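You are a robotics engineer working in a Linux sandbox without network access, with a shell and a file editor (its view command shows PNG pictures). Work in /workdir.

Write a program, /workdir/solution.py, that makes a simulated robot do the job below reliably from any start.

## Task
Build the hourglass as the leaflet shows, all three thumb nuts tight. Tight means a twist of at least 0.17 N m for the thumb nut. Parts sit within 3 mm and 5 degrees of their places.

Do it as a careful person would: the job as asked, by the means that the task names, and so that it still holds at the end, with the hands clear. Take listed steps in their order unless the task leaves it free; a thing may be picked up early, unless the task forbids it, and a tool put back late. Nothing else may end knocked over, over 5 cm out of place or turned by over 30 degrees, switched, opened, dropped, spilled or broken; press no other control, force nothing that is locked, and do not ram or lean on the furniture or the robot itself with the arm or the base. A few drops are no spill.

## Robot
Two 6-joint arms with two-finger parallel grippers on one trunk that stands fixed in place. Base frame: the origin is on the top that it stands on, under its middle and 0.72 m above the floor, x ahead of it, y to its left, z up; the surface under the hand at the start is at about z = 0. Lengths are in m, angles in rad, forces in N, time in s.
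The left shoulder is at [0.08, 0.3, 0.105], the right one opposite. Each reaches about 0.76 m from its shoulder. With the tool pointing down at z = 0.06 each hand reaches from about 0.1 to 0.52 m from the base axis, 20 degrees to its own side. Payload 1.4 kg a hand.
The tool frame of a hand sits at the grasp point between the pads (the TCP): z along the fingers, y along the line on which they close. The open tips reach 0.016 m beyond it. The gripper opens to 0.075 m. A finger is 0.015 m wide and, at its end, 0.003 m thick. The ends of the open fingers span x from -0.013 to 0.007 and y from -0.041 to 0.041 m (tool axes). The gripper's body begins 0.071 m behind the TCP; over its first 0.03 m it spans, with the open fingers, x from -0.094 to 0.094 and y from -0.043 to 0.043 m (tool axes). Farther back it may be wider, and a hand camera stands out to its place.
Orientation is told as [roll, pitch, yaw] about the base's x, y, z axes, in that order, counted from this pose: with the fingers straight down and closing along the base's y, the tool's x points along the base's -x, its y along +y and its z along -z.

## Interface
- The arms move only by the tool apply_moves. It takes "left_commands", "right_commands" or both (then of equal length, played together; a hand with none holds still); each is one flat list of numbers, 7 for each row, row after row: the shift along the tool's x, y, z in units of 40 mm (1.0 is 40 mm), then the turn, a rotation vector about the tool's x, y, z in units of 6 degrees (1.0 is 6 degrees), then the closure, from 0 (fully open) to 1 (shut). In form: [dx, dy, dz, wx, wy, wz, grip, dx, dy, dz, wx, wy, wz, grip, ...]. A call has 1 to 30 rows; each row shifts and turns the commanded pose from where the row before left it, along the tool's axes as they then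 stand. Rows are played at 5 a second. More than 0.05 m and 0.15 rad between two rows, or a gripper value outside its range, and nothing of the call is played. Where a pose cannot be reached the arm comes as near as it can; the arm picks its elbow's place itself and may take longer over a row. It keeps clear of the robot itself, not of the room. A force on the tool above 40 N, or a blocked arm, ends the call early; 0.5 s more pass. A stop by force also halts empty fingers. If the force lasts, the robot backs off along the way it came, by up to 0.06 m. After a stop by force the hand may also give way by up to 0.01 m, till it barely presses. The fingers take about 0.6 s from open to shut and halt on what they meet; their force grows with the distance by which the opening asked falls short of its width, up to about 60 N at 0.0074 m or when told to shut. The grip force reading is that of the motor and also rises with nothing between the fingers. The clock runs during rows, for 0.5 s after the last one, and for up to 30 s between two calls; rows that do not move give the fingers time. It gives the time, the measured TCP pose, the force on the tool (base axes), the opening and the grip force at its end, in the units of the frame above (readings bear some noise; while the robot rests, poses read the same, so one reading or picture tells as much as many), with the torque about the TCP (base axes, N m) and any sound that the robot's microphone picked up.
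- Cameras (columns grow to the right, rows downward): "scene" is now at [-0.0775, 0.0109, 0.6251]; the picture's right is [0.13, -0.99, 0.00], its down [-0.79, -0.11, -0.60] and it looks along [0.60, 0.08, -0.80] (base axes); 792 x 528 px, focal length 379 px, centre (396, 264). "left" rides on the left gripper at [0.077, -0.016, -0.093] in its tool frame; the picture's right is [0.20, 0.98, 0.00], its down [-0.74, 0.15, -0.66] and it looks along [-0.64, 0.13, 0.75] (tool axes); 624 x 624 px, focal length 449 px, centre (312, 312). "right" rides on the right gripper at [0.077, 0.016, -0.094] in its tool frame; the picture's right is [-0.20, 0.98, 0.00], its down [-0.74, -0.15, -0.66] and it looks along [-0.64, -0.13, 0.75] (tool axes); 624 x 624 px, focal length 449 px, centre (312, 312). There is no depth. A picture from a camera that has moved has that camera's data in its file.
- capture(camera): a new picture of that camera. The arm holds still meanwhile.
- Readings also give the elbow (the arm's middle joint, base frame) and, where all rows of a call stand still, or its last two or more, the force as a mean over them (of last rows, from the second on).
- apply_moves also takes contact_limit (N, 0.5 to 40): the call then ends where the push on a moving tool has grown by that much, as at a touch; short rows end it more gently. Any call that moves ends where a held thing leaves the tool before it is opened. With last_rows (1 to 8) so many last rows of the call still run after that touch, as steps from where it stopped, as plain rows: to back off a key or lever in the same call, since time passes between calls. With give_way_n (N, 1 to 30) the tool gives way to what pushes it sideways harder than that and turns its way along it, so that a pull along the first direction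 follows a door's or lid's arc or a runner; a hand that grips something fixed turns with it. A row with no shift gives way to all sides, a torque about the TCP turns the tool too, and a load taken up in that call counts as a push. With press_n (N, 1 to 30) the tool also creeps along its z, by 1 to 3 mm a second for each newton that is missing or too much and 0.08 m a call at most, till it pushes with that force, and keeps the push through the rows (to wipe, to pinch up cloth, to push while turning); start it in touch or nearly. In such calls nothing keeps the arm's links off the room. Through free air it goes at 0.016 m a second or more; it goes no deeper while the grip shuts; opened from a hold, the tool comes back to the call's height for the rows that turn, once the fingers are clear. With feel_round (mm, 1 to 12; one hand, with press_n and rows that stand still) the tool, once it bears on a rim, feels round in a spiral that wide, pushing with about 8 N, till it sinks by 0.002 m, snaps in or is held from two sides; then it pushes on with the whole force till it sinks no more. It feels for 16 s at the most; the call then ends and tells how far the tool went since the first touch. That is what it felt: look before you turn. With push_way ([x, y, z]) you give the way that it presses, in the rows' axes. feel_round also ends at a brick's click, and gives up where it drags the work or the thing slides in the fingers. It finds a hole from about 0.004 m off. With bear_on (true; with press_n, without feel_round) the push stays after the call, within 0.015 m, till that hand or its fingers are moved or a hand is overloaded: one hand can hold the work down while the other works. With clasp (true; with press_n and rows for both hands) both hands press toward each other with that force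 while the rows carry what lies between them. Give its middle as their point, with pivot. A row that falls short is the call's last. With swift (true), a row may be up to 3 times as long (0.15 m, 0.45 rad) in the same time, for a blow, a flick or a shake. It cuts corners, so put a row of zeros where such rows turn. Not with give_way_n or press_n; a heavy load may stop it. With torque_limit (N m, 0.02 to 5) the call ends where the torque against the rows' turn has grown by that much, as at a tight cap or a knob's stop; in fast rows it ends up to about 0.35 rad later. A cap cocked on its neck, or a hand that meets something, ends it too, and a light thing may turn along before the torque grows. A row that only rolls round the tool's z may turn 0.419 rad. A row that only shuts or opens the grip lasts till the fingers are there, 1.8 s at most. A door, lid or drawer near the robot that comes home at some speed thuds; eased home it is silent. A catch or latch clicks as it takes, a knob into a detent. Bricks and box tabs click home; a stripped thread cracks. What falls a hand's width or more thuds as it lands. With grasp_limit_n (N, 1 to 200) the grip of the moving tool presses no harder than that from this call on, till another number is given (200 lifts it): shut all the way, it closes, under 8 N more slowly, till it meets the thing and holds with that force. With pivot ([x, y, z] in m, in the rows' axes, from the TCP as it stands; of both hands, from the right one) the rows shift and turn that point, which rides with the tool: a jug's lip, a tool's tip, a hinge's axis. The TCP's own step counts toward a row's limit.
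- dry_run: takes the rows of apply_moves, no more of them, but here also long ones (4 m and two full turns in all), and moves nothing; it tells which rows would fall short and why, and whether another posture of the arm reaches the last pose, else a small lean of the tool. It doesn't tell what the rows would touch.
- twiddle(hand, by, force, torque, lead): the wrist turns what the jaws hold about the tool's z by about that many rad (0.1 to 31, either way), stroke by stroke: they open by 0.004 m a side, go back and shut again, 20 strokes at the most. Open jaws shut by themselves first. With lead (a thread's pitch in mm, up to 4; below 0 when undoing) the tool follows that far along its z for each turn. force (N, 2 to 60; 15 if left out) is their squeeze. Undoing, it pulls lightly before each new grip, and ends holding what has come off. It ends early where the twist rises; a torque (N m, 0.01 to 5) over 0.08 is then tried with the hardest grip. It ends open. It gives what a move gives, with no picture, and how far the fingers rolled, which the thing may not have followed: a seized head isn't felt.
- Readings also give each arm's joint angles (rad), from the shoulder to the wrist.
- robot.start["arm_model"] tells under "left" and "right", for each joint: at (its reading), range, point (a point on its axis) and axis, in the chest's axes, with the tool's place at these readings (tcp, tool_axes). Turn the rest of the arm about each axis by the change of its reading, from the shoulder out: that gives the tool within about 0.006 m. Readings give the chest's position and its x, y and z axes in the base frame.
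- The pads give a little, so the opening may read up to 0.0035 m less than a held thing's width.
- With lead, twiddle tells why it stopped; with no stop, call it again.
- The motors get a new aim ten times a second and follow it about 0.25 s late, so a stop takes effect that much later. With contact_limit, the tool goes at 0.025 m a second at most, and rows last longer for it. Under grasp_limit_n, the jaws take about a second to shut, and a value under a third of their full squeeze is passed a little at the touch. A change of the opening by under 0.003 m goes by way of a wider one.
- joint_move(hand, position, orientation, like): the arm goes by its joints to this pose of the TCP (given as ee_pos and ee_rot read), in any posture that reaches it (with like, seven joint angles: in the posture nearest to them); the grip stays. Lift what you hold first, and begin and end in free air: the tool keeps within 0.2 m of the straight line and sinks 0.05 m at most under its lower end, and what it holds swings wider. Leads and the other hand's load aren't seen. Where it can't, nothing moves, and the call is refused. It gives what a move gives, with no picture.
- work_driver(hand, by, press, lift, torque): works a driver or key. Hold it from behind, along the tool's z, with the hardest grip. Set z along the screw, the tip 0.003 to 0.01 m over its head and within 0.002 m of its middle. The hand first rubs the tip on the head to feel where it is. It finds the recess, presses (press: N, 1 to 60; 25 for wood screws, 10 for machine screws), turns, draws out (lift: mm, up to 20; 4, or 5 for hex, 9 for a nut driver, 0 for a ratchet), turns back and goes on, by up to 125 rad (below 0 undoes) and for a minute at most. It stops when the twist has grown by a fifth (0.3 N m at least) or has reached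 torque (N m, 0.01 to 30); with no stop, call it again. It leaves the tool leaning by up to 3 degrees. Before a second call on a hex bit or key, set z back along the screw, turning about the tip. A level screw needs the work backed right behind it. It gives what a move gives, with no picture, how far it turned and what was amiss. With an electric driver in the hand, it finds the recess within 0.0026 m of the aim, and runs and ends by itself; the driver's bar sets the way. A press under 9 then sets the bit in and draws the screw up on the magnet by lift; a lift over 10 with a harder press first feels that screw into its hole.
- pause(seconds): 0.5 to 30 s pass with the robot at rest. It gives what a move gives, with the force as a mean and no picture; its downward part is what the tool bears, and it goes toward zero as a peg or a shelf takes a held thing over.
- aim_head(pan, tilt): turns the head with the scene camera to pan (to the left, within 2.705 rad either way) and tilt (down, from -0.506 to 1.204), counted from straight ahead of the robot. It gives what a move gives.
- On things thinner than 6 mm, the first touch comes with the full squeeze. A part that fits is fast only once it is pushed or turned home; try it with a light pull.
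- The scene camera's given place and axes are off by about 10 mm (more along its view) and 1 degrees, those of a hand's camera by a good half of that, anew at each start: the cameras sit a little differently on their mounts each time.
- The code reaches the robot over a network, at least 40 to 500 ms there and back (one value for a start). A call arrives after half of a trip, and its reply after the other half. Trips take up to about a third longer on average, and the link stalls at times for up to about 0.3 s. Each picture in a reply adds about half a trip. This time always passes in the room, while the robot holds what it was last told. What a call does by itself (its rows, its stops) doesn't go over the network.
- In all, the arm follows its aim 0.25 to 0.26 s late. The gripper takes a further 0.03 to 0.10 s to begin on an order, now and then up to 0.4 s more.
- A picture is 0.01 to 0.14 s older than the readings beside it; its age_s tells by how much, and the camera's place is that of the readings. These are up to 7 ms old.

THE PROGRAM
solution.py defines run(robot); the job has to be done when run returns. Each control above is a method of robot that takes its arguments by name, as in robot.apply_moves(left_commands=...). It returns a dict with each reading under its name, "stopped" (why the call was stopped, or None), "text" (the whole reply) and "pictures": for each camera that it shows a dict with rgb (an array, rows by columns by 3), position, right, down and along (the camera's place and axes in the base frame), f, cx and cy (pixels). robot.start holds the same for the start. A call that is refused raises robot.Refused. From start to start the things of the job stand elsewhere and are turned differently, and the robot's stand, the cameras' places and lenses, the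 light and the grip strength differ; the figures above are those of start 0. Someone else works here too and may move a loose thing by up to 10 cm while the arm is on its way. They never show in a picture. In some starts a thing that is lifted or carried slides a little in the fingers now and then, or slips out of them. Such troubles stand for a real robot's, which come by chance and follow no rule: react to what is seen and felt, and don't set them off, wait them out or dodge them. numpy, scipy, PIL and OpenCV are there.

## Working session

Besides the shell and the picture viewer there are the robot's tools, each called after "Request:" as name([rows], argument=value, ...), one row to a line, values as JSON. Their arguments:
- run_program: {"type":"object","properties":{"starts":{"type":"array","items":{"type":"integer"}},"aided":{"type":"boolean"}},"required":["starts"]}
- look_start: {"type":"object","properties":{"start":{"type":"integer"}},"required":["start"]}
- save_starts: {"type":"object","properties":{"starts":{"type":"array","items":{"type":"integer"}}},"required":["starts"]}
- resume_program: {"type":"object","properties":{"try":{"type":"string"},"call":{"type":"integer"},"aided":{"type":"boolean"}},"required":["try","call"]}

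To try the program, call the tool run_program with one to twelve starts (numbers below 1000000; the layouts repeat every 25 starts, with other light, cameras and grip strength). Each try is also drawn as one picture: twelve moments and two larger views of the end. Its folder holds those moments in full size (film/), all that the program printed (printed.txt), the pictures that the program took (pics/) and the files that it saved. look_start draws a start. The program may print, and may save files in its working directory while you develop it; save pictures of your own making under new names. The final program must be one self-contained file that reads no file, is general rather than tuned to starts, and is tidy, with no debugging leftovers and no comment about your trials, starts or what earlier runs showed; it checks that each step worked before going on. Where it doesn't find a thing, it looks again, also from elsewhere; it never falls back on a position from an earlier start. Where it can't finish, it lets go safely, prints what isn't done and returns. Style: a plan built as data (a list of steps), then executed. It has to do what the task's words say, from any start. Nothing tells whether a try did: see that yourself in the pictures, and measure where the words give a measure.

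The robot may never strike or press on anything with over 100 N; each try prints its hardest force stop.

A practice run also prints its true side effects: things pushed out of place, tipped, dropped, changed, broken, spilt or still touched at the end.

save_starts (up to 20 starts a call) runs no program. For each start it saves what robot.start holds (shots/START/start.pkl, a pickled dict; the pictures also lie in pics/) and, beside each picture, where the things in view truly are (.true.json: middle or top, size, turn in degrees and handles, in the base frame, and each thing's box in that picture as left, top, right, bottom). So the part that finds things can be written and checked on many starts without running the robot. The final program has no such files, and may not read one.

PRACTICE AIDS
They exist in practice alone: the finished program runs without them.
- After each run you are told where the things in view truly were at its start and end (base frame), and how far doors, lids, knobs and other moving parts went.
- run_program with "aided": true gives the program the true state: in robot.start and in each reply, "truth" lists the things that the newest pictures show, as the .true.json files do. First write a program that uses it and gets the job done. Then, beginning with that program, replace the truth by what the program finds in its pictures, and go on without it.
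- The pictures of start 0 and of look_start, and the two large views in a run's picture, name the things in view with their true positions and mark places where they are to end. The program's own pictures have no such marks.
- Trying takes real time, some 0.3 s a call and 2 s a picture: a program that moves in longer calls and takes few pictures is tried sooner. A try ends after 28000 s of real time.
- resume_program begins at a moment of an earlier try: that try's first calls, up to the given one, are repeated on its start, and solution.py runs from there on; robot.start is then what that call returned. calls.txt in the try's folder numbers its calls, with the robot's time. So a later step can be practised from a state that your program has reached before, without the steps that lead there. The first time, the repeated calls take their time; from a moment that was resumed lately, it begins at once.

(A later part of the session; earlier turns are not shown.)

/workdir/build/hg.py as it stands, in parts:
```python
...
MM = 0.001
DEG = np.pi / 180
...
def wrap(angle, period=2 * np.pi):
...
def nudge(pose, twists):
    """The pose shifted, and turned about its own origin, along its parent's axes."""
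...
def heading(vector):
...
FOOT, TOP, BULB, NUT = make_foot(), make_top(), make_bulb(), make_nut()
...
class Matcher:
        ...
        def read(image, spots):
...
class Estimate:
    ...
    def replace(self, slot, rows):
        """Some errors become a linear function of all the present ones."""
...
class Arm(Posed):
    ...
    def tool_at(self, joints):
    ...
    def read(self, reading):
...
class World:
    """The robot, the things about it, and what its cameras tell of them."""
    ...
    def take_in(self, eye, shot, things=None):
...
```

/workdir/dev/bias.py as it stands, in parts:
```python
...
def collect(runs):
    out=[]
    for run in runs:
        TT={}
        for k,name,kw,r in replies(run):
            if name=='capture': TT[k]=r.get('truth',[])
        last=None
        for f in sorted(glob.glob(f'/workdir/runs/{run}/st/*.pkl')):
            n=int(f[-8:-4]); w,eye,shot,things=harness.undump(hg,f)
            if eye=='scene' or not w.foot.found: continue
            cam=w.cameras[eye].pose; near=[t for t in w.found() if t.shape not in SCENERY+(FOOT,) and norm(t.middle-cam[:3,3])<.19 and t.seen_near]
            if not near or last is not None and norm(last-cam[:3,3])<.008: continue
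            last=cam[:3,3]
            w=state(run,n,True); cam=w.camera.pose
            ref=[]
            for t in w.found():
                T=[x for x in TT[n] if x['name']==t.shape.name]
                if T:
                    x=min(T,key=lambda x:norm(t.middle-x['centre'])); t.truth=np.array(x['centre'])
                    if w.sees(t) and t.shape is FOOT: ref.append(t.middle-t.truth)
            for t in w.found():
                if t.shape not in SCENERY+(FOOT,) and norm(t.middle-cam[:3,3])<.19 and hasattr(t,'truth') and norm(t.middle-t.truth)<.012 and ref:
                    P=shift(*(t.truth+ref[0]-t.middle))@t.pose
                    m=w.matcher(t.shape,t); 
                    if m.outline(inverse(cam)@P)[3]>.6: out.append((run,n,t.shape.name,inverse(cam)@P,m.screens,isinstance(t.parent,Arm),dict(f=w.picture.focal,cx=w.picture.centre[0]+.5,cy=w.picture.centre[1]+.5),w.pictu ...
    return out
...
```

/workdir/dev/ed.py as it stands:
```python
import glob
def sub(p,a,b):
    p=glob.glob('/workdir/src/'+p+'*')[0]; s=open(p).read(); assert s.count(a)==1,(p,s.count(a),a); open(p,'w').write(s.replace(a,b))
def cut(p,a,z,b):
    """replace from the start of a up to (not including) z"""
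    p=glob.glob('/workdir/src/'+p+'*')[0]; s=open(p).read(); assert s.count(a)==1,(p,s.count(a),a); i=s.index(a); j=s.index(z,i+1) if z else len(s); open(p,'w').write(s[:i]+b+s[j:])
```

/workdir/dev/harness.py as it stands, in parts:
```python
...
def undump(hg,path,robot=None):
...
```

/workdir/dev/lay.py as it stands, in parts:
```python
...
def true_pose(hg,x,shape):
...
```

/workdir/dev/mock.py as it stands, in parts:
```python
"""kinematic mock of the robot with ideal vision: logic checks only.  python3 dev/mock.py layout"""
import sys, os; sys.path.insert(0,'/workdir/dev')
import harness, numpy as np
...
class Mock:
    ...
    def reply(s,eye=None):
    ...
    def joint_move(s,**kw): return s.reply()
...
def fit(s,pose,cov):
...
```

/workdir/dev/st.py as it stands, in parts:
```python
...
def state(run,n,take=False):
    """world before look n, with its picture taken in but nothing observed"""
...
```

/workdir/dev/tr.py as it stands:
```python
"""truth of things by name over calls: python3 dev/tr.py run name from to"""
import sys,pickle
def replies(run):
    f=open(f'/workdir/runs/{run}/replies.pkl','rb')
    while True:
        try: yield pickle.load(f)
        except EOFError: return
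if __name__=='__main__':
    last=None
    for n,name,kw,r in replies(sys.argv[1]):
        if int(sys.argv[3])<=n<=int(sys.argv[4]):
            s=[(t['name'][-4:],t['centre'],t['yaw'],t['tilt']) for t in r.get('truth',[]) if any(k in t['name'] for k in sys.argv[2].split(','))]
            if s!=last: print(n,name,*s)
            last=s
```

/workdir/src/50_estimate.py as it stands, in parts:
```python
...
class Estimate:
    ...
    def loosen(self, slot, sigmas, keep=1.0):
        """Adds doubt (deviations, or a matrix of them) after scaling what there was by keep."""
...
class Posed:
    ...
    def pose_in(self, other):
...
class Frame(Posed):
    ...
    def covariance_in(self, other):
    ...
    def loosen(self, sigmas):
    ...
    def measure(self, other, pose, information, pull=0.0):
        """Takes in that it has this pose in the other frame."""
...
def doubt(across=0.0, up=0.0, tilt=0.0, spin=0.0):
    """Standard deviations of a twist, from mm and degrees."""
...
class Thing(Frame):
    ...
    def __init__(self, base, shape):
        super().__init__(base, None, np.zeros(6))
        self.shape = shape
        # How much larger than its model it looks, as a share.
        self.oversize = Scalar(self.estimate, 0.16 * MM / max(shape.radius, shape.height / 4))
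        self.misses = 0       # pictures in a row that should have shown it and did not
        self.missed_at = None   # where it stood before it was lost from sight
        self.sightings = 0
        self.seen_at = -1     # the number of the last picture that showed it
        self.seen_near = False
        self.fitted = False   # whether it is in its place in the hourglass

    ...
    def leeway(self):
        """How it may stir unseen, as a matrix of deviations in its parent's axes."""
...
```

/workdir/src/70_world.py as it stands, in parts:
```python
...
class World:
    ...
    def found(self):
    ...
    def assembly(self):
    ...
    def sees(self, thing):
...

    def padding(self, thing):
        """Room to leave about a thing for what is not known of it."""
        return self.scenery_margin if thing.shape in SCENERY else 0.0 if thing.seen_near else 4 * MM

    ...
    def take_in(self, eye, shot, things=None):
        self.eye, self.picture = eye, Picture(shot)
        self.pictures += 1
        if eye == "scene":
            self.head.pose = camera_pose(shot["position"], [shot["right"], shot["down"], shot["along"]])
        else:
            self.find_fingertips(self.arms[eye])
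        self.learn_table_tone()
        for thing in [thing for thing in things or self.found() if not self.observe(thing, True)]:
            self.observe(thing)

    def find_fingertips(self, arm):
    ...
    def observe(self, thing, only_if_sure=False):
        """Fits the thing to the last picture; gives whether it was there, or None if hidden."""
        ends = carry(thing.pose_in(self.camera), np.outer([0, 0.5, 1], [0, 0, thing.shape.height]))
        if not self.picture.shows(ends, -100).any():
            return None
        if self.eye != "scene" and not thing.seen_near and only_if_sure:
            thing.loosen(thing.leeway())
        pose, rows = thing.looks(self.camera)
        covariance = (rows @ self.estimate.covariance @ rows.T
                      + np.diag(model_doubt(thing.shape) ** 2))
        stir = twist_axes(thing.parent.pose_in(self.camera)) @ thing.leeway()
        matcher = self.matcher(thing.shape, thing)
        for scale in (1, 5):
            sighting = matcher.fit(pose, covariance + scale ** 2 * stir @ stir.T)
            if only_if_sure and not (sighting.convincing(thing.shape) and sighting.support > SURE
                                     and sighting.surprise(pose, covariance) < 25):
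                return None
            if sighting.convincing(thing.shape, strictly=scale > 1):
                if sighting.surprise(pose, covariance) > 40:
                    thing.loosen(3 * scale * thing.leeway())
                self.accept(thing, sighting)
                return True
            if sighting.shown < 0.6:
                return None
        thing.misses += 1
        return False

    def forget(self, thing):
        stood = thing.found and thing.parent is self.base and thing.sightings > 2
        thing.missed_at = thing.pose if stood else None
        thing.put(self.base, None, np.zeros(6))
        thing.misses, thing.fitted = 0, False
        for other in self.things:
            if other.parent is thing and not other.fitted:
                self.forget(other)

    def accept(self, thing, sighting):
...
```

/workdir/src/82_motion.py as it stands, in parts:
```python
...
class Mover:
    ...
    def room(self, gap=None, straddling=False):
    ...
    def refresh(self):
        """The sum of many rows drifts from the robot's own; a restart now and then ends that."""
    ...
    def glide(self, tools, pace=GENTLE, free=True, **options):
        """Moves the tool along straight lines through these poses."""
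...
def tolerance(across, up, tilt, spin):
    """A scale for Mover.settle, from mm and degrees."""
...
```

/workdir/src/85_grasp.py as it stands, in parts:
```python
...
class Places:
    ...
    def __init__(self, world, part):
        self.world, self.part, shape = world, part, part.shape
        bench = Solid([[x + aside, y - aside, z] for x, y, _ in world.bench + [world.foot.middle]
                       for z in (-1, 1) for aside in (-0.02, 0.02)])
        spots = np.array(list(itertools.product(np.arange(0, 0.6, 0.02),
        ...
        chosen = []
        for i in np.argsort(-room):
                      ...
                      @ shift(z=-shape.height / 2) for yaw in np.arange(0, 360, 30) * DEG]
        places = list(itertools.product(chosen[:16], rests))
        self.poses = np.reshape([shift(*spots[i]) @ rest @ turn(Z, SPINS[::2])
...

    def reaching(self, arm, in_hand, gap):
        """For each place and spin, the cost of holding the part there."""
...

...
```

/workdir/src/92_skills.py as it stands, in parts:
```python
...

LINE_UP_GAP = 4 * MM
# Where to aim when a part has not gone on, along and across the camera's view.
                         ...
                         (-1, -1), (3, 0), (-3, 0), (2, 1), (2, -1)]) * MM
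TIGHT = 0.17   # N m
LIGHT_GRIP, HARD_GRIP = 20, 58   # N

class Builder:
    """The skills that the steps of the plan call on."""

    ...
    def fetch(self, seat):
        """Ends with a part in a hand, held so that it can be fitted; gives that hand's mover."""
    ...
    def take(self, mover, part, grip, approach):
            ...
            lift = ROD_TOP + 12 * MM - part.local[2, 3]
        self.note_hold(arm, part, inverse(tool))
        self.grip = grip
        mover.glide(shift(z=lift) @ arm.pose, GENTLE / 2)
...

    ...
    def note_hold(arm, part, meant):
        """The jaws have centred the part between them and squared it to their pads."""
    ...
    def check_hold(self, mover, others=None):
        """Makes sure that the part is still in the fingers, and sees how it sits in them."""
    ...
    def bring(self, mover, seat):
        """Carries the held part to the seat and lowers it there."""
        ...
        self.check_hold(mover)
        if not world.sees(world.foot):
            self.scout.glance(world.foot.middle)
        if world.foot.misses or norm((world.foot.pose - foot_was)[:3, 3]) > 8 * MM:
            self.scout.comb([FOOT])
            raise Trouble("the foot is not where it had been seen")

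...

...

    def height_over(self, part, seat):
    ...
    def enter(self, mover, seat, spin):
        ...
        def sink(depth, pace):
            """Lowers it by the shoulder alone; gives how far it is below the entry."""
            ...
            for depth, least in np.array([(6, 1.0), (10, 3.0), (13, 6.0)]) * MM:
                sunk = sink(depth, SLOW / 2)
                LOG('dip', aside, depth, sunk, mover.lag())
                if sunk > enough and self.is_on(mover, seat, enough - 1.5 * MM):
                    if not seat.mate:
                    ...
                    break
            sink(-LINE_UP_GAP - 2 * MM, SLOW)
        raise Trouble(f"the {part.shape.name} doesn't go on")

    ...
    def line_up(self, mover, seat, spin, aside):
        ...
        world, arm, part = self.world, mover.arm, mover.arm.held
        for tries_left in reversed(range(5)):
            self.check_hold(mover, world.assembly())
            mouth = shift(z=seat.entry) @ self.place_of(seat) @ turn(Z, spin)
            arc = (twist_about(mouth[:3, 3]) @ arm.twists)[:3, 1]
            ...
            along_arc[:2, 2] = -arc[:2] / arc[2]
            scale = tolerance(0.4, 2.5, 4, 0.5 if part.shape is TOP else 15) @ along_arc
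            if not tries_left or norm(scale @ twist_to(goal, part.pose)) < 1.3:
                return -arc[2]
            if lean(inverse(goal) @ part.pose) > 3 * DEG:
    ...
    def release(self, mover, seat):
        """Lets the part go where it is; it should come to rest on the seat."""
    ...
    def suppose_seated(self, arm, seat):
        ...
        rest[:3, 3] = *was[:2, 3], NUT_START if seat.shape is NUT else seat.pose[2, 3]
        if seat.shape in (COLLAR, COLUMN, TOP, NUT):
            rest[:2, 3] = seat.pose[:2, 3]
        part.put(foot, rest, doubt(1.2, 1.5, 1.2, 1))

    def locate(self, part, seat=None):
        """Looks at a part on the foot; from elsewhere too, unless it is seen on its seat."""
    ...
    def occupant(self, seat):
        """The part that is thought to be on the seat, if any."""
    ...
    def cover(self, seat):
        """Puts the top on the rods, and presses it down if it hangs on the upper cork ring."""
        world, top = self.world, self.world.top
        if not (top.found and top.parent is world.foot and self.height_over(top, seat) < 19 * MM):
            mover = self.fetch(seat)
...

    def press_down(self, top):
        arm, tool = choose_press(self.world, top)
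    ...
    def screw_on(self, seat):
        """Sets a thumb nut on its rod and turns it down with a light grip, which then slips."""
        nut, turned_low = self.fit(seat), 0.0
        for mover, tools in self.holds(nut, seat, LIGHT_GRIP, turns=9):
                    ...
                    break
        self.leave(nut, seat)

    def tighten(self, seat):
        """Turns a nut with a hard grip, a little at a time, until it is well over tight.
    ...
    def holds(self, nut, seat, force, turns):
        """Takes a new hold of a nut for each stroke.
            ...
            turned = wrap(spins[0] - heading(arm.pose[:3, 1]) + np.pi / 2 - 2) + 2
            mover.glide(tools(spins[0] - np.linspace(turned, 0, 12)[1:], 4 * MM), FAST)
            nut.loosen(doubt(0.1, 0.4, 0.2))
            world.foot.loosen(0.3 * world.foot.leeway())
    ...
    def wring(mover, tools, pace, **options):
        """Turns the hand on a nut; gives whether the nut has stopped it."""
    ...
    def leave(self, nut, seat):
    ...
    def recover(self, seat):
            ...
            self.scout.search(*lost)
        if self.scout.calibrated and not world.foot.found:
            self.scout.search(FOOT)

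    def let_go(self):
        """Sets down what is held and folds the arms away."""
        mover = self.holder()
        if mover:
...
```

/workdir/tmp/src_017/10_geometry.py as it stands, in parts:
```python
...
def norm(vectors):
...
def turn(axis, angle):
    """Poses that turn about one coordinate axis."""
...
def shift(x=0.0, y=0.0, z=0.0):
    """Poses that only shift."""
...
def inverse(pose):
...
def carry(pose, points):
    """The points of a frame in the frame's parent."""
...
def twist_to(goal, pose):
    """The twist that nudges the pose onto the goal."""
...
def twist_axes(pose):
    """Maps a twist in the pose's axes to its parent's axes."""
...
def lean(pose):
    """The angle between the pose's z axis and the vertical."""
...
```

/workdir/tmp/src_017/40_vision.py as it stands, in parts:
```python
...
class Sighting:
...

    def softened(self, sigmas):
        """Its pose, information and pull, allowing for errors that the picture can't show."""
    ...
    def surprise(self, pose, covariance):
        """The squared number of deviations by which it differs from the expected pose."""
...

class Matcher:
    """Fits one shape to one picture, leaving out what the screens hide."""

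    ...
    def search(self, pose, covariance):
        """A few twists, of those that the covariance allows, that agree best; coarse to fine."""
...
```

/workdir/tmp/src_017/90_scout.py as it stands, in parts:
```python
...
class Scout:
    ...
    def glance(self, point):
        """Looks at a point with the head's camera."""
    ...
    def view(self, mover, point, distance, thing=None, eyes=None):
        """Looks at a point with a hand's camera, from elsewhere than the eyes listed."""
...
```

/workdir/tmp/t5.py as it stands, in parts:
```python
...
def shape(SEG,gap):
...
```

```bash
cd /workdir; cat > tmp/e4.py <<'E'
import sys; sys.path.insert(0,'/workdir/dev')
from ed import *
# --- vision
sub('40','''    def softened(self''','''    def plausible(self):
        """Whether it will do as a glimpse of something that is expected right there."""
        return self.points >= 25 and self.support > 0.55

    def softened(self''')
sub('40','''class Matcher:
''','''class Silhouette:
    """The outline of several things as it is seen from one place; it serves as a shape."""

    tint, spacing = "brass", 4 * MM

    def __init__(self, outlines, pose):
        points, across, border = map(np.concatenate, zip(*outlines))
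        self.lines = carry(inverse(pose), points), across @ pose[:3, :3], border

    def outline(self, _):
        return self.lines

    def patches(self, _):
        return np.zeros((0, 3))


class Matcher:
''')
sub('70','''        for thing in [thing for thing in things or self.found() if not self.observe(thing, True)]:
            self.observe(thing)
''','''        unsure = [thing for thing in things or self.found() if not self.observe(thing, True)]
        if self.bulb.fitted and self.foot in unsure and not self.sees_assembly():
            self.follow_assembly()
        for thing in unsure:
            self.observe(thing)
''')
sub('70','''    def padding(self''','''    def sees_assembly(self):
        return any(self.sees(thing) for thing in self.assembly())

    def padding(self''')
cut('70','''            if only_if_sure and not (sighting''','''            if sighting.shown < 0.6''','''            surprise = sighting.surprise(pose, covariance) if sighting.points else np.inf
            convincing = sighting.convincing(thing.shape, strictly=scale > 1)
            if only_if_sure and not (convincing and sighting.support > SURE and surprise < 25):
                return None
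            if convincing or thing.shape is FOOT and sighting.plausible() and surprise < 25:
                if surprise > 40:
                    stirred = self.foot if thing.fitted and not self.sees_assembly() else thing
                    stirred.loosen(3 * scale * stirred.leeway())
                self.accept(thing, sighting)
                return True
''')
sub('70','''    def forget(self''','''    def follow_assembly(self):
        """Finds the foot by the outline of all that is on it, in case it has been shifted."""
        foot, camera = self.foot, self.camera
        outlines = [self.matcher(thing.shape, thing).outline(thing.pose_in(camera))[:3]
                    for thing in self.assembly()]
        if sum(len(outline[0]) for outline in outlines) < 60:
            return
        pose, covariance = foot.pose_in(camera), foot.covariance_in(camera)
        matcher = Matcher(self.picture, Silhouette(outlines, pose))
        needed = max(matcher.fit(pose, covariance).support + 0.15, 0.62)
        for sigmas in (doubt(10, 0, 0, 10), doubt(45, 0, 0, 25))[:1 + (foot.misses > 0)]:
            stir = twist_axes(inverse(camera.pose)) * sigmas
            sighting = matcher.fit(pose, covariance + stir @ stir.T) if needed < SURE else None
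            if sighting and sighting.shown > 0.6 and sighting.support > needed:
                foot.loosen(sigmas)
                return foot.measure(camera, *sighting.softened(doubt(1, 1, 1, 1)))

    def forget(self''')
# --- skills
sub('92','LINE_UP_GAP = 4 * MM','LINE_UP_GAP = 4.5 * MM')
sub('92','''        if not world.sees(world.foot):
            self.scout.glance(world.foot.middle)
        if world.foot.misses or norm((world.foot.pose - foot_was)[:3, 3]) > 8 * MM:
''','''        if not world.sees_assembly():
            self.scout.glance(world.foot.middle)
        if (world.foot.misses and not world.sees_assembly()
                or sweep_of(twist_to(world.foot.pose, foot_was), FOOT.radius) > 8 * MM):
''') if False else None
sub('92','''        if not world.sees(world.foot):
            self.scout.glance(world.foot.middle)
        if world.foot.misses or norm((world.foot.pose - foot_was)[:3, 3]) > 8 * MM:
''','''        if not world.sees_assembly():
            self.scout.glance(world.foot.middle)
        moved = (world.foot.pose - foot_was) @ seat.pose
        if world.foot.misses and not world.sees_assembly() or norm(moved[:3, 3]) > 8 * MM:
''')
sub('92','''                sunk = sink(depth, SLOW / 2)
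''','''                sunk = sink(depth, SLOW / 2)
                part.loosen(part.leeway() * [0.1, 0.1, 0.2, 0.1, 0.35, 0.1])
''')
sub('92','''            sink(-LINE_UP_GAP - 2 * MM, SLOW)
''','''            sink(-LINE_UP_GAP - MM, SLOW)
            mover.refresh()
''')
sub('92','''        for tries_left in reversed(range(5)):
            self.check_hold(mover, world.assembly())
''','''        for enough in (1.2, 1.3, 1.5, 1.8, 2.2, 3.0, np.inf):
            self.check_hold(mover, world.assembly())
''')
sub('92','''tolerance(0.4, 2.5, 4, 0.5 if part.shape is TOP else 15) @ along_arc
            if not tries_left or norm(scale @ twist_to(goal, part.pose)) < 1.3:
''','''tolerance(0.4, 2, 4, 0.5 if part.shape is TOP else 15) @ along_arc
            LOG('line', norm(scale @ twist_to(goal, part.pose)), (scale @ twist_to(goal, part.pose)).round(1))
            if norm(scale @ twist_to(goal, part.pose)) < enough:
''')
sub('92','''        if seat.shape in (COLLAR, COLUMN, TOP, NUT):
            rest[:2, 3] = seat.pose[:2, 3]
        part.put(foot, rest, doubt(1.2, 1.5, 1.2, 1))
''','''        threaded = seat.shape in (COLLAR, COLUMN, TOP, NUT)
        if threaded:
            rest[:2, 3] = seat.pose[:2, 3]
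        part.put(foot, rest, doubt(0.7 if threaded else 1.2, 1.5, 1.2, 1))
''')
cut('92','''        world, top = self.world, self.world.top
        if not (top.found''','    def press_down(','''        top = self.world.top
        if not self.occupant(seat):
            mover = self.fetch(seat)
            self.bring(mover, seat)
            self.release(mover, seat)
        for _ in range(2):
            self.locate(top)
            if self.height_over(top, seat) < 1.5 * MM and lean(top.local) < 1.5 * DEG:
                break
            self.press_down(top)
        self.locate(top, seat)
        top.fitted = True

''')
cut('92','''        nut, turned_low = self.fit(seat), 0.0''','''        self.leave(nut, seat)

    def tighten''','''        nut, turned_low, stops = self.fit(seat), 0.0, 0
        for mover, tools in self.holds(nut, seat, LIGHT_GRIP, turns=9):
            stopped = self.wring(mover, tools, GENTLE, torque_limit=0.22)
            if nut.local[2, 3] < NUT_LEVEL + 3 * MM:
                low = nut.local[2, 3] < NUT_LEVEL + 1.5 * MM
                turned_low += len(tools) * STROKE_STEP * (1 + low)
                stops += stopped * (1 + low)
                if stops > 1 or turned_low > 4 * 2 * np.pi:
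                    break
''')
sub('92','''            mover.glide(tools(spins[0] - np.linspace(turned, 0, 12)[1:], 4 * MM), FAST)
''','''            mover.refresh()
            mover.glide(tools(spins[0] - np.linspace(turned, 0, 12)[1:], 4 * MM), FAST)
''')
sub('92','''        if self.scout.calibrated and not world.foot.found:
            self.scout.search(FOOT)
''','''        if self.scout.calibrated and not world.foot.found:
            self.scout.search(FOOT)
        elif self.scout.calibrated and (world.foot.misses or world.top.fitted and world.top.misses):
            self.scout.view(self.scout.at_work, world.foot.middle, 0.3, world.foot)
            self.scout.glance(world.foot.middle)
''')
# --- the place it came from
sub('50','''        self.sightings = 0
''','''        self.taken_from = None
        self.sightings = 0
''')
sub('92','''        self.note_hold(arm, part, inverse(tool))
''','''        if part.parent is world.base:
            part.taken_from = part.pose
        self.note_hold(arm, part, inverse(tool))
''')
cut('85','''        places = list(itertools.product(chosen[:16], rests))''','''    def reaching(''','''        places = [(shift(*spots[i]) @ rest, 3 * np.exp(-room[i] / 0.05) + lean(rest))
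                  for i, rest in itertools.product(chosen[:16], rests)]
        if part.taken_from is not None and lean(part.taken_from) < 5 * DEG:
            places.append((part.taken_from, 3.0))
        self.poses = np.reshape([pose @ turn(Z, SPINS[::2]) for pose, _ in places],
                                (-1, len(SPINS) // 2, 4, 4))
        self.penalties = np.array([penalty for _, penalty in places])

''')
sub('92','''TIGHT = 0.17   # N m
LIGHT_GRIP, HARD_GRIP = 20, 58   # N

''','''TIGHT = 0.17   # N m
LIGHT_GRIP, HARD_GRIP = 20, 58   # N


''')
E
python3 tmp/e4.py; cat dev/mock.py | sed -n 1,42p; cat dev/st.py
```

```text
"""kinematic mock of the robot with ideal vision: logic checks only.  python3 dev/mock.py layout"""
import sys, os; sys.path.insert(0,'/workdir/dev')
import harness, numpy as np
from lay import LAY, true_pose
k=int(sys.argv[1]); d='/workdir/tmp/mock/%d'%k; os.system('rm -rf '+d); os.makedirs(d); os.chdir(d)
hg=harness.load(); from hg import *
import pickle
rng=np.random.default_rng(k+int(os.environ.get('SEED',0)))
class T:
    def __init__(s,shape,pose): s.shape,s.pose=shape,pose; s.on=None
class A: pass
class Mock:
    class Refused(Exception): pass
    def __init__(s):
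        st=pickle.load(open('/workdir/shots/%d/start.pkl'%k,'rb')); s.t=0
        s.things=[T(sh,true_pose(hg,x,sh)) for x in LAY[k%25] for sh in set(INVENTORY) if sh.name==x['name'].replace('faux ','')]
        for sh in (BOARD,):
            pass
        s.foot=next(t for t in s.things if t.shape is FOOT); s.arms={}; s.w=World(type('R',(),{'start':st}))
        for side,a in s.w.arms.items():
            m=s.arms[side]=A(); m.a=a; m.motors=a.motors.copy(); m.cmd=a.tool_at(a.motors); m.bias=rng.normal(size=6)*OFFSET_DOUBT*.8; m.gap=.075; m.held=None; m.loaded=False
            m.cam=nudge(a.mount,rng.normal(size=6)*doubt(4,4,.3,.3)); m.fr=FRICTION*rng.uniform(.7,1.3,6)
        s.cam0=st['pictures']['scene']; s.pan0,s.tilt0=s.pan,s.tilt=st['head pan, tilt']; s.camerr=rng.normal(size=6)*doubt(5,10,.5,.5); s.worst={}
        s.start=s.reply('scene')
    def tool(s,m): return m.a.tool_at(m.motors+m.bias)
    def reply(s,eye=None):
        r={'stopped':None,'time_s':s.t,'text':'','pictures':{}}
        for side,m in s.arms.items():
            P=m.a.tool_at(m.motors); R=(P@inverse(POINT_DOWN))[:3,:3]
            r.update({side+'_ee_pos':P[:3,3].tolist(),side+'_ee_rot':[np.arctan2(R[2,1],R[2,2]),-np.arcsin(R[2,0]),np.arctan2(R[1,0],R[0,0])],side+'_finger_gap':m.gap,
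                      side+'_ft_torque':[0,0,.05+getattr(m.held,'tw',0)],side+'_wrist_force':[0,0,0],side+'_joint angles':[0]*7})
        r['truth']=[{'name':t.shape.name,'centre':(t.pose@shift(z=t.shape.height/2))[:3,3],'yaw':0,'tilt':np.degrees(lean(t.pose))} for t in s.things if t.shape not in SCENERY]
        if eye:
            if eye=='scene':
                c=s.cam0; P=camera_pose(c['position'],[c['right'],c['down'],c['along']]); H=lambda p,t:shift(-.04,0,.6)@turn(Z,p)@turn(Y,t)
                P=H(s.pan,s.tilt)@inverse(H(s.pan0,s.tilt0))@P; s.eye=P@nudge(np.eye(4),s.camerr); f,W,Hh=379,792,528
            else: m=s.arms[eye]; P=m.a.tool_at(m.motors)@m.a.mount; s.eye=s.tool(m)@m.cam; f,W,Hh=449,624,624; s.hand=m
            r['pictures'][eye]=dict(position=P[:3,3],right=P[:3,0],down=P[:3,1],along=P[:3,2],f=f,cx=W/2,cy=Hh/2,size=(W,Hh))
        return r
    def capture(s,camera): s.t+=.4; return s.reply(camera)
    def aim_head(s,pan,tilt): s.pan,s.tilt=pan,tilt; s.t+=1; return s.reply()
    def joint_move(s,**kw): return s.reply()
import sys, glob; sys.path.insert(0,'/workdir/dev')
import harness, numpy as np, cv2
from tr import replies
hg=harness.load(path=None)
def state(run,n,take=False):
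    """world before look n, with its picture taken in but nothing observed"""
    w,eye,shot,things=harness.undump(hg,f'/workdir/runs/{run}/st/{n:04d}.pkl'); shot['rgb']=cv2.imread(f'/workdir/runs/{run}/st/{n:04d}.png')[:,:,::-1].copy()
    if take: w.take_in(eye,shot,things)
    else:
        o=w.observe; w.observe=lambda *a:None; w.take_in(eye,shot,things); del w.observe
    return w
def truth(run,n):
    T=[]
    for k,name,kw,r in replies(run):
        if k>n: break
        T=r.get('truth',T)
    return T
```

```bash
cd /workdir; python3 - <<'E'
s=open('dev/mock.py').read()
s=s.replace("side+'_joint angles':[0]*7","side+'_joint angles':list(np.insert(m.motors*[-m.a.sign,1,1,1,-m.a.sign,-m.a.sign]+[0,0,0,0,np.pi/2,0],2,0))")
s=s.replace("    def joint_move(s,**kw): return s.reply()","    def joint_move(s,**kw):\n        m=s.arms[kw['hand']]; m.cmd=m.a.tool_at(m.motors); return s.reply()")
open('dev/mock.py','w').write(s)
E
sed -n '/^def ti\|^def take_in\|hg.World\.\|^def observe\|^def obs/p' dev/mock.py | cut -c1-150
cat > dev/refind.py <<'E'
import sys,glob,time; sys.path.insert(0,'/workdir/dev')
from st import *
from hg import *
from lay import true_pose
run=sys.argv[1]; R={}; T=None
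for k,name,kw,r in replies(run): T=r.get('truth',T); R[k]=T
for f in sorted(glob.glob(f'/workdir/runs/{run}/st/*.pkl')):
    n=int(f[-8:-4])
    if not int(sys.argv[2])<=n<=int(sys.argv[3]): continue
    w0=harness.undump(hg,f)[0]; tr=[x for x in R[n] if 'foot' in x['name']]
    if not tr: continue
    P=true_pose(hg,tr[0],FOOT)
    def err(w): return '(%.0f %.0f %.0f)'%(*(w.foot.pose-P)[:2,3]*1000,np.degrees(wrap(heading(w.foot.pose[:3,0])-heading(P[:3,0]),120*DEG)))
    log=[]; fa=World.follow_assembly
    def spy(w): 
        c=time.process_time(); a=err(w); fa(w); log.append('follow %s->%s %.1fs'%(a,err(w),time.process_time()-c))
    World.follow_assembly=spy; w=state(run,n,True); World.follow_assembly=fa
    if log or len(sys.argv)>4: print(n,w.eye,err(w0),'->',err(w),*log,'seen',sum(map(w.sees,w.assembly())))
E
python3 dev/refind.py 017_start61 1470 1630 a | head -40
```

```text
hg.Picture.__init__=pic; hg.World.learn_table_tone=lambda s:None
hg.World.candidates=cand
1472 left (12 16 -26) -> (-4 7 -7) follow (12 16 -26)->(12 16 -26) 0.2s seen 2
1477 left (12 16 -26) -> (12 16 -26) seen 1
1485 left (12 16 -26) -> (11 21 -13) follow (12 16 -26)->(12 16 -26) 0.2s seen 2
1488 left (12 16 -26) -> (12 16 -26) seen 4
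1496 left (13 17 -26) -> (13 17 -26) seen 2
1501 left (12 17 -26) -> (12 17 -26) seen 0
1508 left (10 17 -28) -> (10 17 -28) seen 2
1511 left (10 17 -28) -> (10 17 -28) follow (10 17 -28)->(10 17 -28) 0.1s seen 1
1513 scene (10 17 -28) -> (10 17 -28) seen 3
1516 left (10 17 -28) -> (10 17 -28) follow (10 17 -28)->(10 17 -28) 0.1s seen 2
1524 left (10 17 -28) -> (10 17 -28) follow (10 17 -28)->(10 17 -28) 0.1s seen 2
1532 left (10 17 -28) -> (10 17 -28) follow (10 17 -28)->(10 17 -28) 0.1s seen 2
1540 left (10 17 -28) -> (10 17 -28) follow (10 17 -28)->(10 17 -28) 0.1s seen 2
1550 left (10 17 -28) -> (10 17 -28) follow (10 17 -28)->(10 17 -28) 0.1s seen 0
1552 left (10 17 -28) -> (10 17 -28) follow (10 17 -28)->(10 17 -28) 0.1s seen 0
1558 left (10 17 -28) -> (10 17 -28) seen 4
1562 left (10 17 -28) -> (10 17 -28) follow (10 17 -28)->(10 17 -28) 0.0s seen 0
1566 left (10 17 -28) -> (10 17 -28) follow (10 17 -28)->(10 17 -28) 0.0s seen 0
1569 left (10 17 -28) -> (10 17 -28) seen 0
1579 left (10 17 -28) -> (10 17 -28) follow (10 17 -28)->(10 17 -28) 0.0s seen 0
1582 left (10 17 -28) -> (10 17 -28) follow (10 17 -28)->(10 17 -28) 0.0s seen 0
1584 scene (10 17 -28) -> (10 17 -28) seen 5
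1589 left (10 17 -28) -> (10 17 -28) follow (10 17 -28)->(10 17 -28) 0.0s seen 0
1591 scene (10 17 -28) -> (10 17 -28) seen 5
1596 left (10 17 -28) -> (10 17 -28) follow (10 17 -28)->(10 17 -28) 0.0s seen 0
1598 scene (10 17 -28) -> (10 17 -28) seen 5
1603 left (10 17 -28) -> (10 17 -28) follow (10 17 -28)->(10 17 -28) 0.0s seen 0
1605 scene (10 17 -28) -> (10 17 -28) seen 5
1610 left (10 17 -28) -> (10 17 -28) follow (10 17 -28)->(10 17 -28) 0.0s seen 0
1612 scene (10 17 -28) -> (10 17 -28) seen 5
1617 left (10 17 -28) -> (10 17 -28) follow (10 17 -28)->(10 17 -28) 0.0s seen 0
1619 scene (10 17 -28) -> (10 17 -28) seen 5
1624 left (10 17 -28) -> (10 17 -28) follow (10 17 -28)->(10 17 -28) 0.0s seen 0
1626 scene (10 17 -28) -> (10 17 -28) seen 5
1629 left (10 17 -28) -> (10 17 -28) follow (10 17 -28)->(10 17 -28) 0.0s seen 1
```

```bash
cd /workdir; cat > dev/refind2.py <<'E'
import sys,glob,time; sys.path.insert(0,'/workdir/dev')
from st import *
from hg import *
rng=np.random.default_rng(0); out=[]
for run in sys.argv[3:]:
  for f in sorted(glob.glob(f'/workdir/runs/{run}/st/*.pkl'))[::5]:
    n=int(f[-8:-4]); w,eye,shot,things=harness.undump(hg,f)
    if not w.bulb.fitted or things and w.foot not in things: continue
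    shot['rgb']=cv2.imread(f[:-3]+'png')[:,:,::-1].copy(); P=w.foot.pose
    outl=sum(len(w.matcher(t.shape,t).outline(t.pose_in(w.cameras[eye]))[0]) for t in w.assembly()) if False else 0
    a=rng.uniform(0,6.28); d=float(sys.argv[1])*MM
    w.foot.local=nudge(w.foot.local,np.array([d*np.cos(a),d*np.sin(a),0,0,0,rng.choice([-1,1])*float(sys.argv[2])*DEG])); loc={t:t.local.copy() for t in w.assembly()[1:]}
    w.foot.misses=int(d>0.03)
    log=[]; fa=World.follow_assembly
    def spy(w): fa(w); log.append(twist_to(w.foot.pose,P))
    World.follow_assembly=spy; w.take_in(eye,shot,things); World.follow_assembly=fa
    e=twist_to(w.foot.pose,P); bad=max(norm((t.local-l)[:3,3]) for t,l in loc.items())
    out.append('%d%s:%s%.0f/%.0f%s s%d'%(n,eye[0],'F%.0f/%.0f>'%(norm(log[0][:2])*1000,abs(log[0][5])/DEG) if log else '',norm(e[:2])*1000,abs(e[5])/DEG,'!%.0f'%(bad*1000) if bad>.002 else '',sum(map(w.sees,w.assembly()))))
print(' | '.join(out))
E
python3 dev/refind2.py 15 15 017_start63 & python3 dev/refind2.py 0 0 017_start59 > tmp/o2.txt; wait; cat tmp/o2.txt
```

```text
168l:F15/15>15/15 s0 | 187l:F0/0>0/0 s2 | 213l:F1/0>1/0 s2 | 231l:F15/15>2/15 s1 | 258l:F15/15>2/14 s1 | 283l:F15/15>1/15 s1 | 312l:F15/15>1/15 s1 | 343l:F1/0>1/0 s3 | 386l:F2/0>1/0 s3 | 408l:F1/0>1/0 s3 | 431l:F15/15>15/15 s0 | 466l:F15/15>15/15 s0 | 484l:F15/15>15/15 s1 | 503l:F0/1>0/0 s3 | 521l:F15/15>15/15 s0 | 546l:F15/15>2/16 s1 | 564l:F15/15>15/15 s0 | 581l:F1/0>1/0 s4 | 605l:F15/15>15/15 s0 | 627l:F15/15>15/15 s1 | 655l:15/15 s1 | 682l:15/15 s1 | 720l:F15/15>1/2 s2 | 741l:F15/15>15/15 s0 | 758l:F15/15>15/15 s0 | 774l:F15/15>1/13!5 s2 | 798l:F1/0>2/2 s2 | 845l:F15/15>15/15 s0 | 888l:F0/0>1/0 s2 | 936l:F1/0>1/0 s2 | 992l:F1/0>1/0 s2 | 1041l:F0/1>2/0 s5 | 1063l:F15/15>15/15 s0 | 1077l:F15/15>1/10!5 s4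 | 1095l:F1/0>1/0 s5 | 1124l:F15/15>2/16!14 s2 | 1172l:F1/1>1/0 s3 | 1216l:F15/15>0/15!13 s2 | 1262l:F15/15>1/16!14 s2 | 1290l:F15/15>15/15!16 s3 | 1314l:F1/0>0/1 s1 | 1337l:F1/0>1/1 s2 | 1388l:F1/0>1/0 s2 | 1440l:F2/1>1/0 s2 | 1487l:F2/0>0/1 s2 | 1533l:F1/0>1/0 s2 | 1562l:F3/0>2/1 s3 | 1582l:12/19!13 s4 | 1603l:14/16 s1
181l:0/0 s2 | 194l:0/0 s2 | 226l:0/0 s3 | 246l:F0/0>0/0 s0 | 263l:0/0 s3 | 286l:0/0 s4 | 309l:0/0 s3 | 328l:0/0 s2 | 375l:0/0 s3 | 408l:0/0 s3 | 428l:F0/0>0/0 s3 | 458l:0/0 s3 | 477l:F0/0>0/0 s2 | 501l:F0/0>0/0 s0 | 518l:0/0 s4 | 547l:F0/0>0/0 s0 | 572l:0/0 s1 | 597l:0/0 s1 | 631l:F0/0>0/0 s0 | 655l:F0/0>0/0 s0 | 680l:0/0 s3 | 705l:0/0!2 s5 | 732l:F0/0>0/0 s0 | 748s:0/0 s6 | 769l:0/0 s2 | 805l:0/0 s4 | 827l:0/0 s4 | 883l:0/0 s2 | 938l:1/0 s2 | 992l:1/1 s2 | 1052l:0/0 s2 | 1078l:F0/0>0/0 s0 | 1095l:0/0 s6 | 1120l:1/0 s3 | 1177l:0/0 s3 | 1232l:0/0 s3 | 1291l:0/0 s3 | 1351l:1/1 s4 | 1372l:0/0 s1 | 1392l:0/0 s3 | 1431l:1/0 s2 | 1501l:0/0 s2 | 1567l:0/0 s2 | 1649l:0/0 s2 | 1721l:0/0 s2 | 1768l:0/0 s6 | 1787l:0/0 s4 | 1808l:1/0 s2
```

```bash
cd /workdir; cat > tmp/e5.py <<'E'
import sys; sys.path.insert(0,'/workdir/dev')
from ed import *
cut('70','    def follow_assembly(self):','    def forget(self','''    def follow_assembly(self):
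        """Finds the foot by the outline of all that is on it, in case it has been shifted."""
        foot, camera, was = self.foot, self.camera, self.foot.local

        def fit(sigmas):
            outlines = [self.matcher(thing.shape, thing).outline(thing.pose_in(camera))[:3]
                        for thing in self.assembly()]
            pose, stir = foot.pose_in(camera), twist_axes(inverse(camera.pose)) * sigmas
            return Matcher(self.picture, Silhouette(outlines, pose)).fit(
                pose, foot.covariance_in(camera) + stir @ stir.T)

        unmoved = fit(doubt(1, 0, 0, 1))
        if unmoved.points < 50 or unmoved.support > 0.65:
            return
        for sigmas in (doubt(8, 0, 0, 8), doubt(15, 0, 0, 15), doubt(45, 0, 0, 25))[:2 + foot.misses]:
            foot.local = camera.pose @ fit(sigmas).pose
            moved, foot.local = fit(doubt(3, 0, 0, 5)), was
            if moved.points >= 50 and moved.support > max(unmoved.support + 0.15, 0.62):
                foot.loosen(2 * sigmas)
                return foot.measure(camera, *moved.softened(doubt(1, 1, 1, 1)))

''')
sub('70','''        if self.bulb.fitted and self.foot in unsure and not self.sees_assembly():
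''','''        if self.bulb.fitted and self.foot in unsure and not any(
                self.sees(thing) and thing.shape in (COLLAR, COLUMN) for thing in self.assembly()):
''')
sub('70','''        for scale in (1, 5):
''','''        stirred = self.foot if thing.fitted and not self.sees_assembly() else thing
        for scale in (1,) if stirred.fitted else (1, 5):
''')
sub('70','''                    stirred = self.foot if thing.fitted and not self.sees_assembly() else thing
''','')
E
python3 tmp/e5.py; python3 dev/refind2.py 15 15 017_start63 & python3 dev/refind2.py 0 0 017_start59 > tmp/o2.txt; wait; cat tmp/o2.txt | tr '|' '\n' | grep -v '0/0 s' | tr '\n' '|'
```

```text
168l:F15/15>15/15 s0 | 187l:F1/0>0/0 s2 | 213l:F1/0>1/0 s2 | 231l:F1/0>1/0 s3 | 258l:F2/0>2/0 s3 | 283l:F1/0>0/0 s3 | 312l:F1/0>1/0 s3 | 343l:F1/0>1/0 s3 | 386l:F2/0>1/0 s3 | 408l:F1/0>1/0 s3 | 431l:F1/0>0/0 s3 | 466l:F1/14>1/14 s2 | 484l:F1/1>1/1 s2 | 503l:F0/1>0/1 s3 | 521l:F15/15>15/15 s0 | 546l:F3/1>1/1 s2 | 564l:F15/15>15/15 s0 | 581l:F1/0>1/0 s4 | 605l:F0/0>0/0 s7 | 627l:F15/15>15/15 s1 | 655l:15/15 s1 | 682l:15/15 s1 | 720l:F1/0>1/0 s4 | 741l:F15/15>15/15 s0 | 758l:F15/15>15/15 s0 | 774l:F1/1>1/0 s3 | 798l:F0/0>3/0 s2 | 845l:F1/0>2/1 s2 | 888l:F0/0>0/3!3 s2 | 936l:F0/0>1/0 s2 | 992l:F0/0>1/0 s2 | 1041l:F0/1>2/0 s5 | 1063l:F2/0>1/0 s5 | 1077l:F1/1>1/0 s5 | 1095l:F1/0>1/0 s5 | 1124l:F2/0>1/1 s3 | 1172l:F1/1>1/1 s3 | 1216l:F1/0>1/0 s3 | 1262l:F1/0>1/1 s3 | 1290l:F1/0>0/1 s5 | 1314l:F1/2>1/2 s1 | 1337l:F1/0>1/1 s2 | 1388l:F1/1>0/0 s2 | 1440l:F2/0>0/0 s2 | 1487l:F2/0>1/1 s2 | 1533l:F2/1>1/0 s2 | 1562l:F4/0>2/1 s3 | 1582l:F3/0>2/0 s10 | 1603l:F2/0>2/1 s4
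 705l:0/0!2 s5 | 938l:F1/0>1/0 s2 | 992l:F1/1>1/1 s2 | 1120l:F1/0>1/0 s3 | 1351l:1/1 s4 | 1431l:F0/0>1/0 s2 | 1808l:F1/0>1/0 s2|
```

```bash
cd /workdir; ls; wc -l src/*; cat tmp/stub.py; cat dev/mocks.sh; cat dev/build.py
```

```text
build
dev
pics
runs
shots
solution.py
src
start0
tmp
    37 src/00_head.py
   142 src/10_geometry.py
   250 src/20_shapes.py
    71 src/30_kinematics.py
   278 src/40_vision.py
   191 src/50_estimate.py
   163 src/60_arm.py
   361 src/70_world.py
   129 src/80_room.py
   221 src/82_motion.py
   332 src/85_grasp.py
   175 src/90_scout.py
   542 src/92_skills.py
    57 src/95_plan.py
  2949 total
import sys, os
sys.path.insert(0, '/workdir/dev')
import harness
def run(robot):
    hg = harness.load(); hg.TRIES = 7
    harness.run(robot, hg)
#!/bin/bash
cd /workdir; printf "%s\n" "$@" | xargs -P2 -I{} sh -c 'python3 dev/mock.py {} > tmp/mock_{}.txt 2>&1; echo {} $(cat tmp/mock_{}.txt | cut -c1-150) touch $(grep -c "MOCK touch" tmp/mock/{}/trace.txt)'
import glob, sys, os, shutil
def source(): return '\n\n'.join(open(f).read().rstrip('\n')+'\n' for f in sorted(glob.glob('/workdir/src/*.py')))
def module():
    open('/workdir/build/hg.py','w').write(source()); sys.path.insert(0,'/workdir/build'); import hg; return hg
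```

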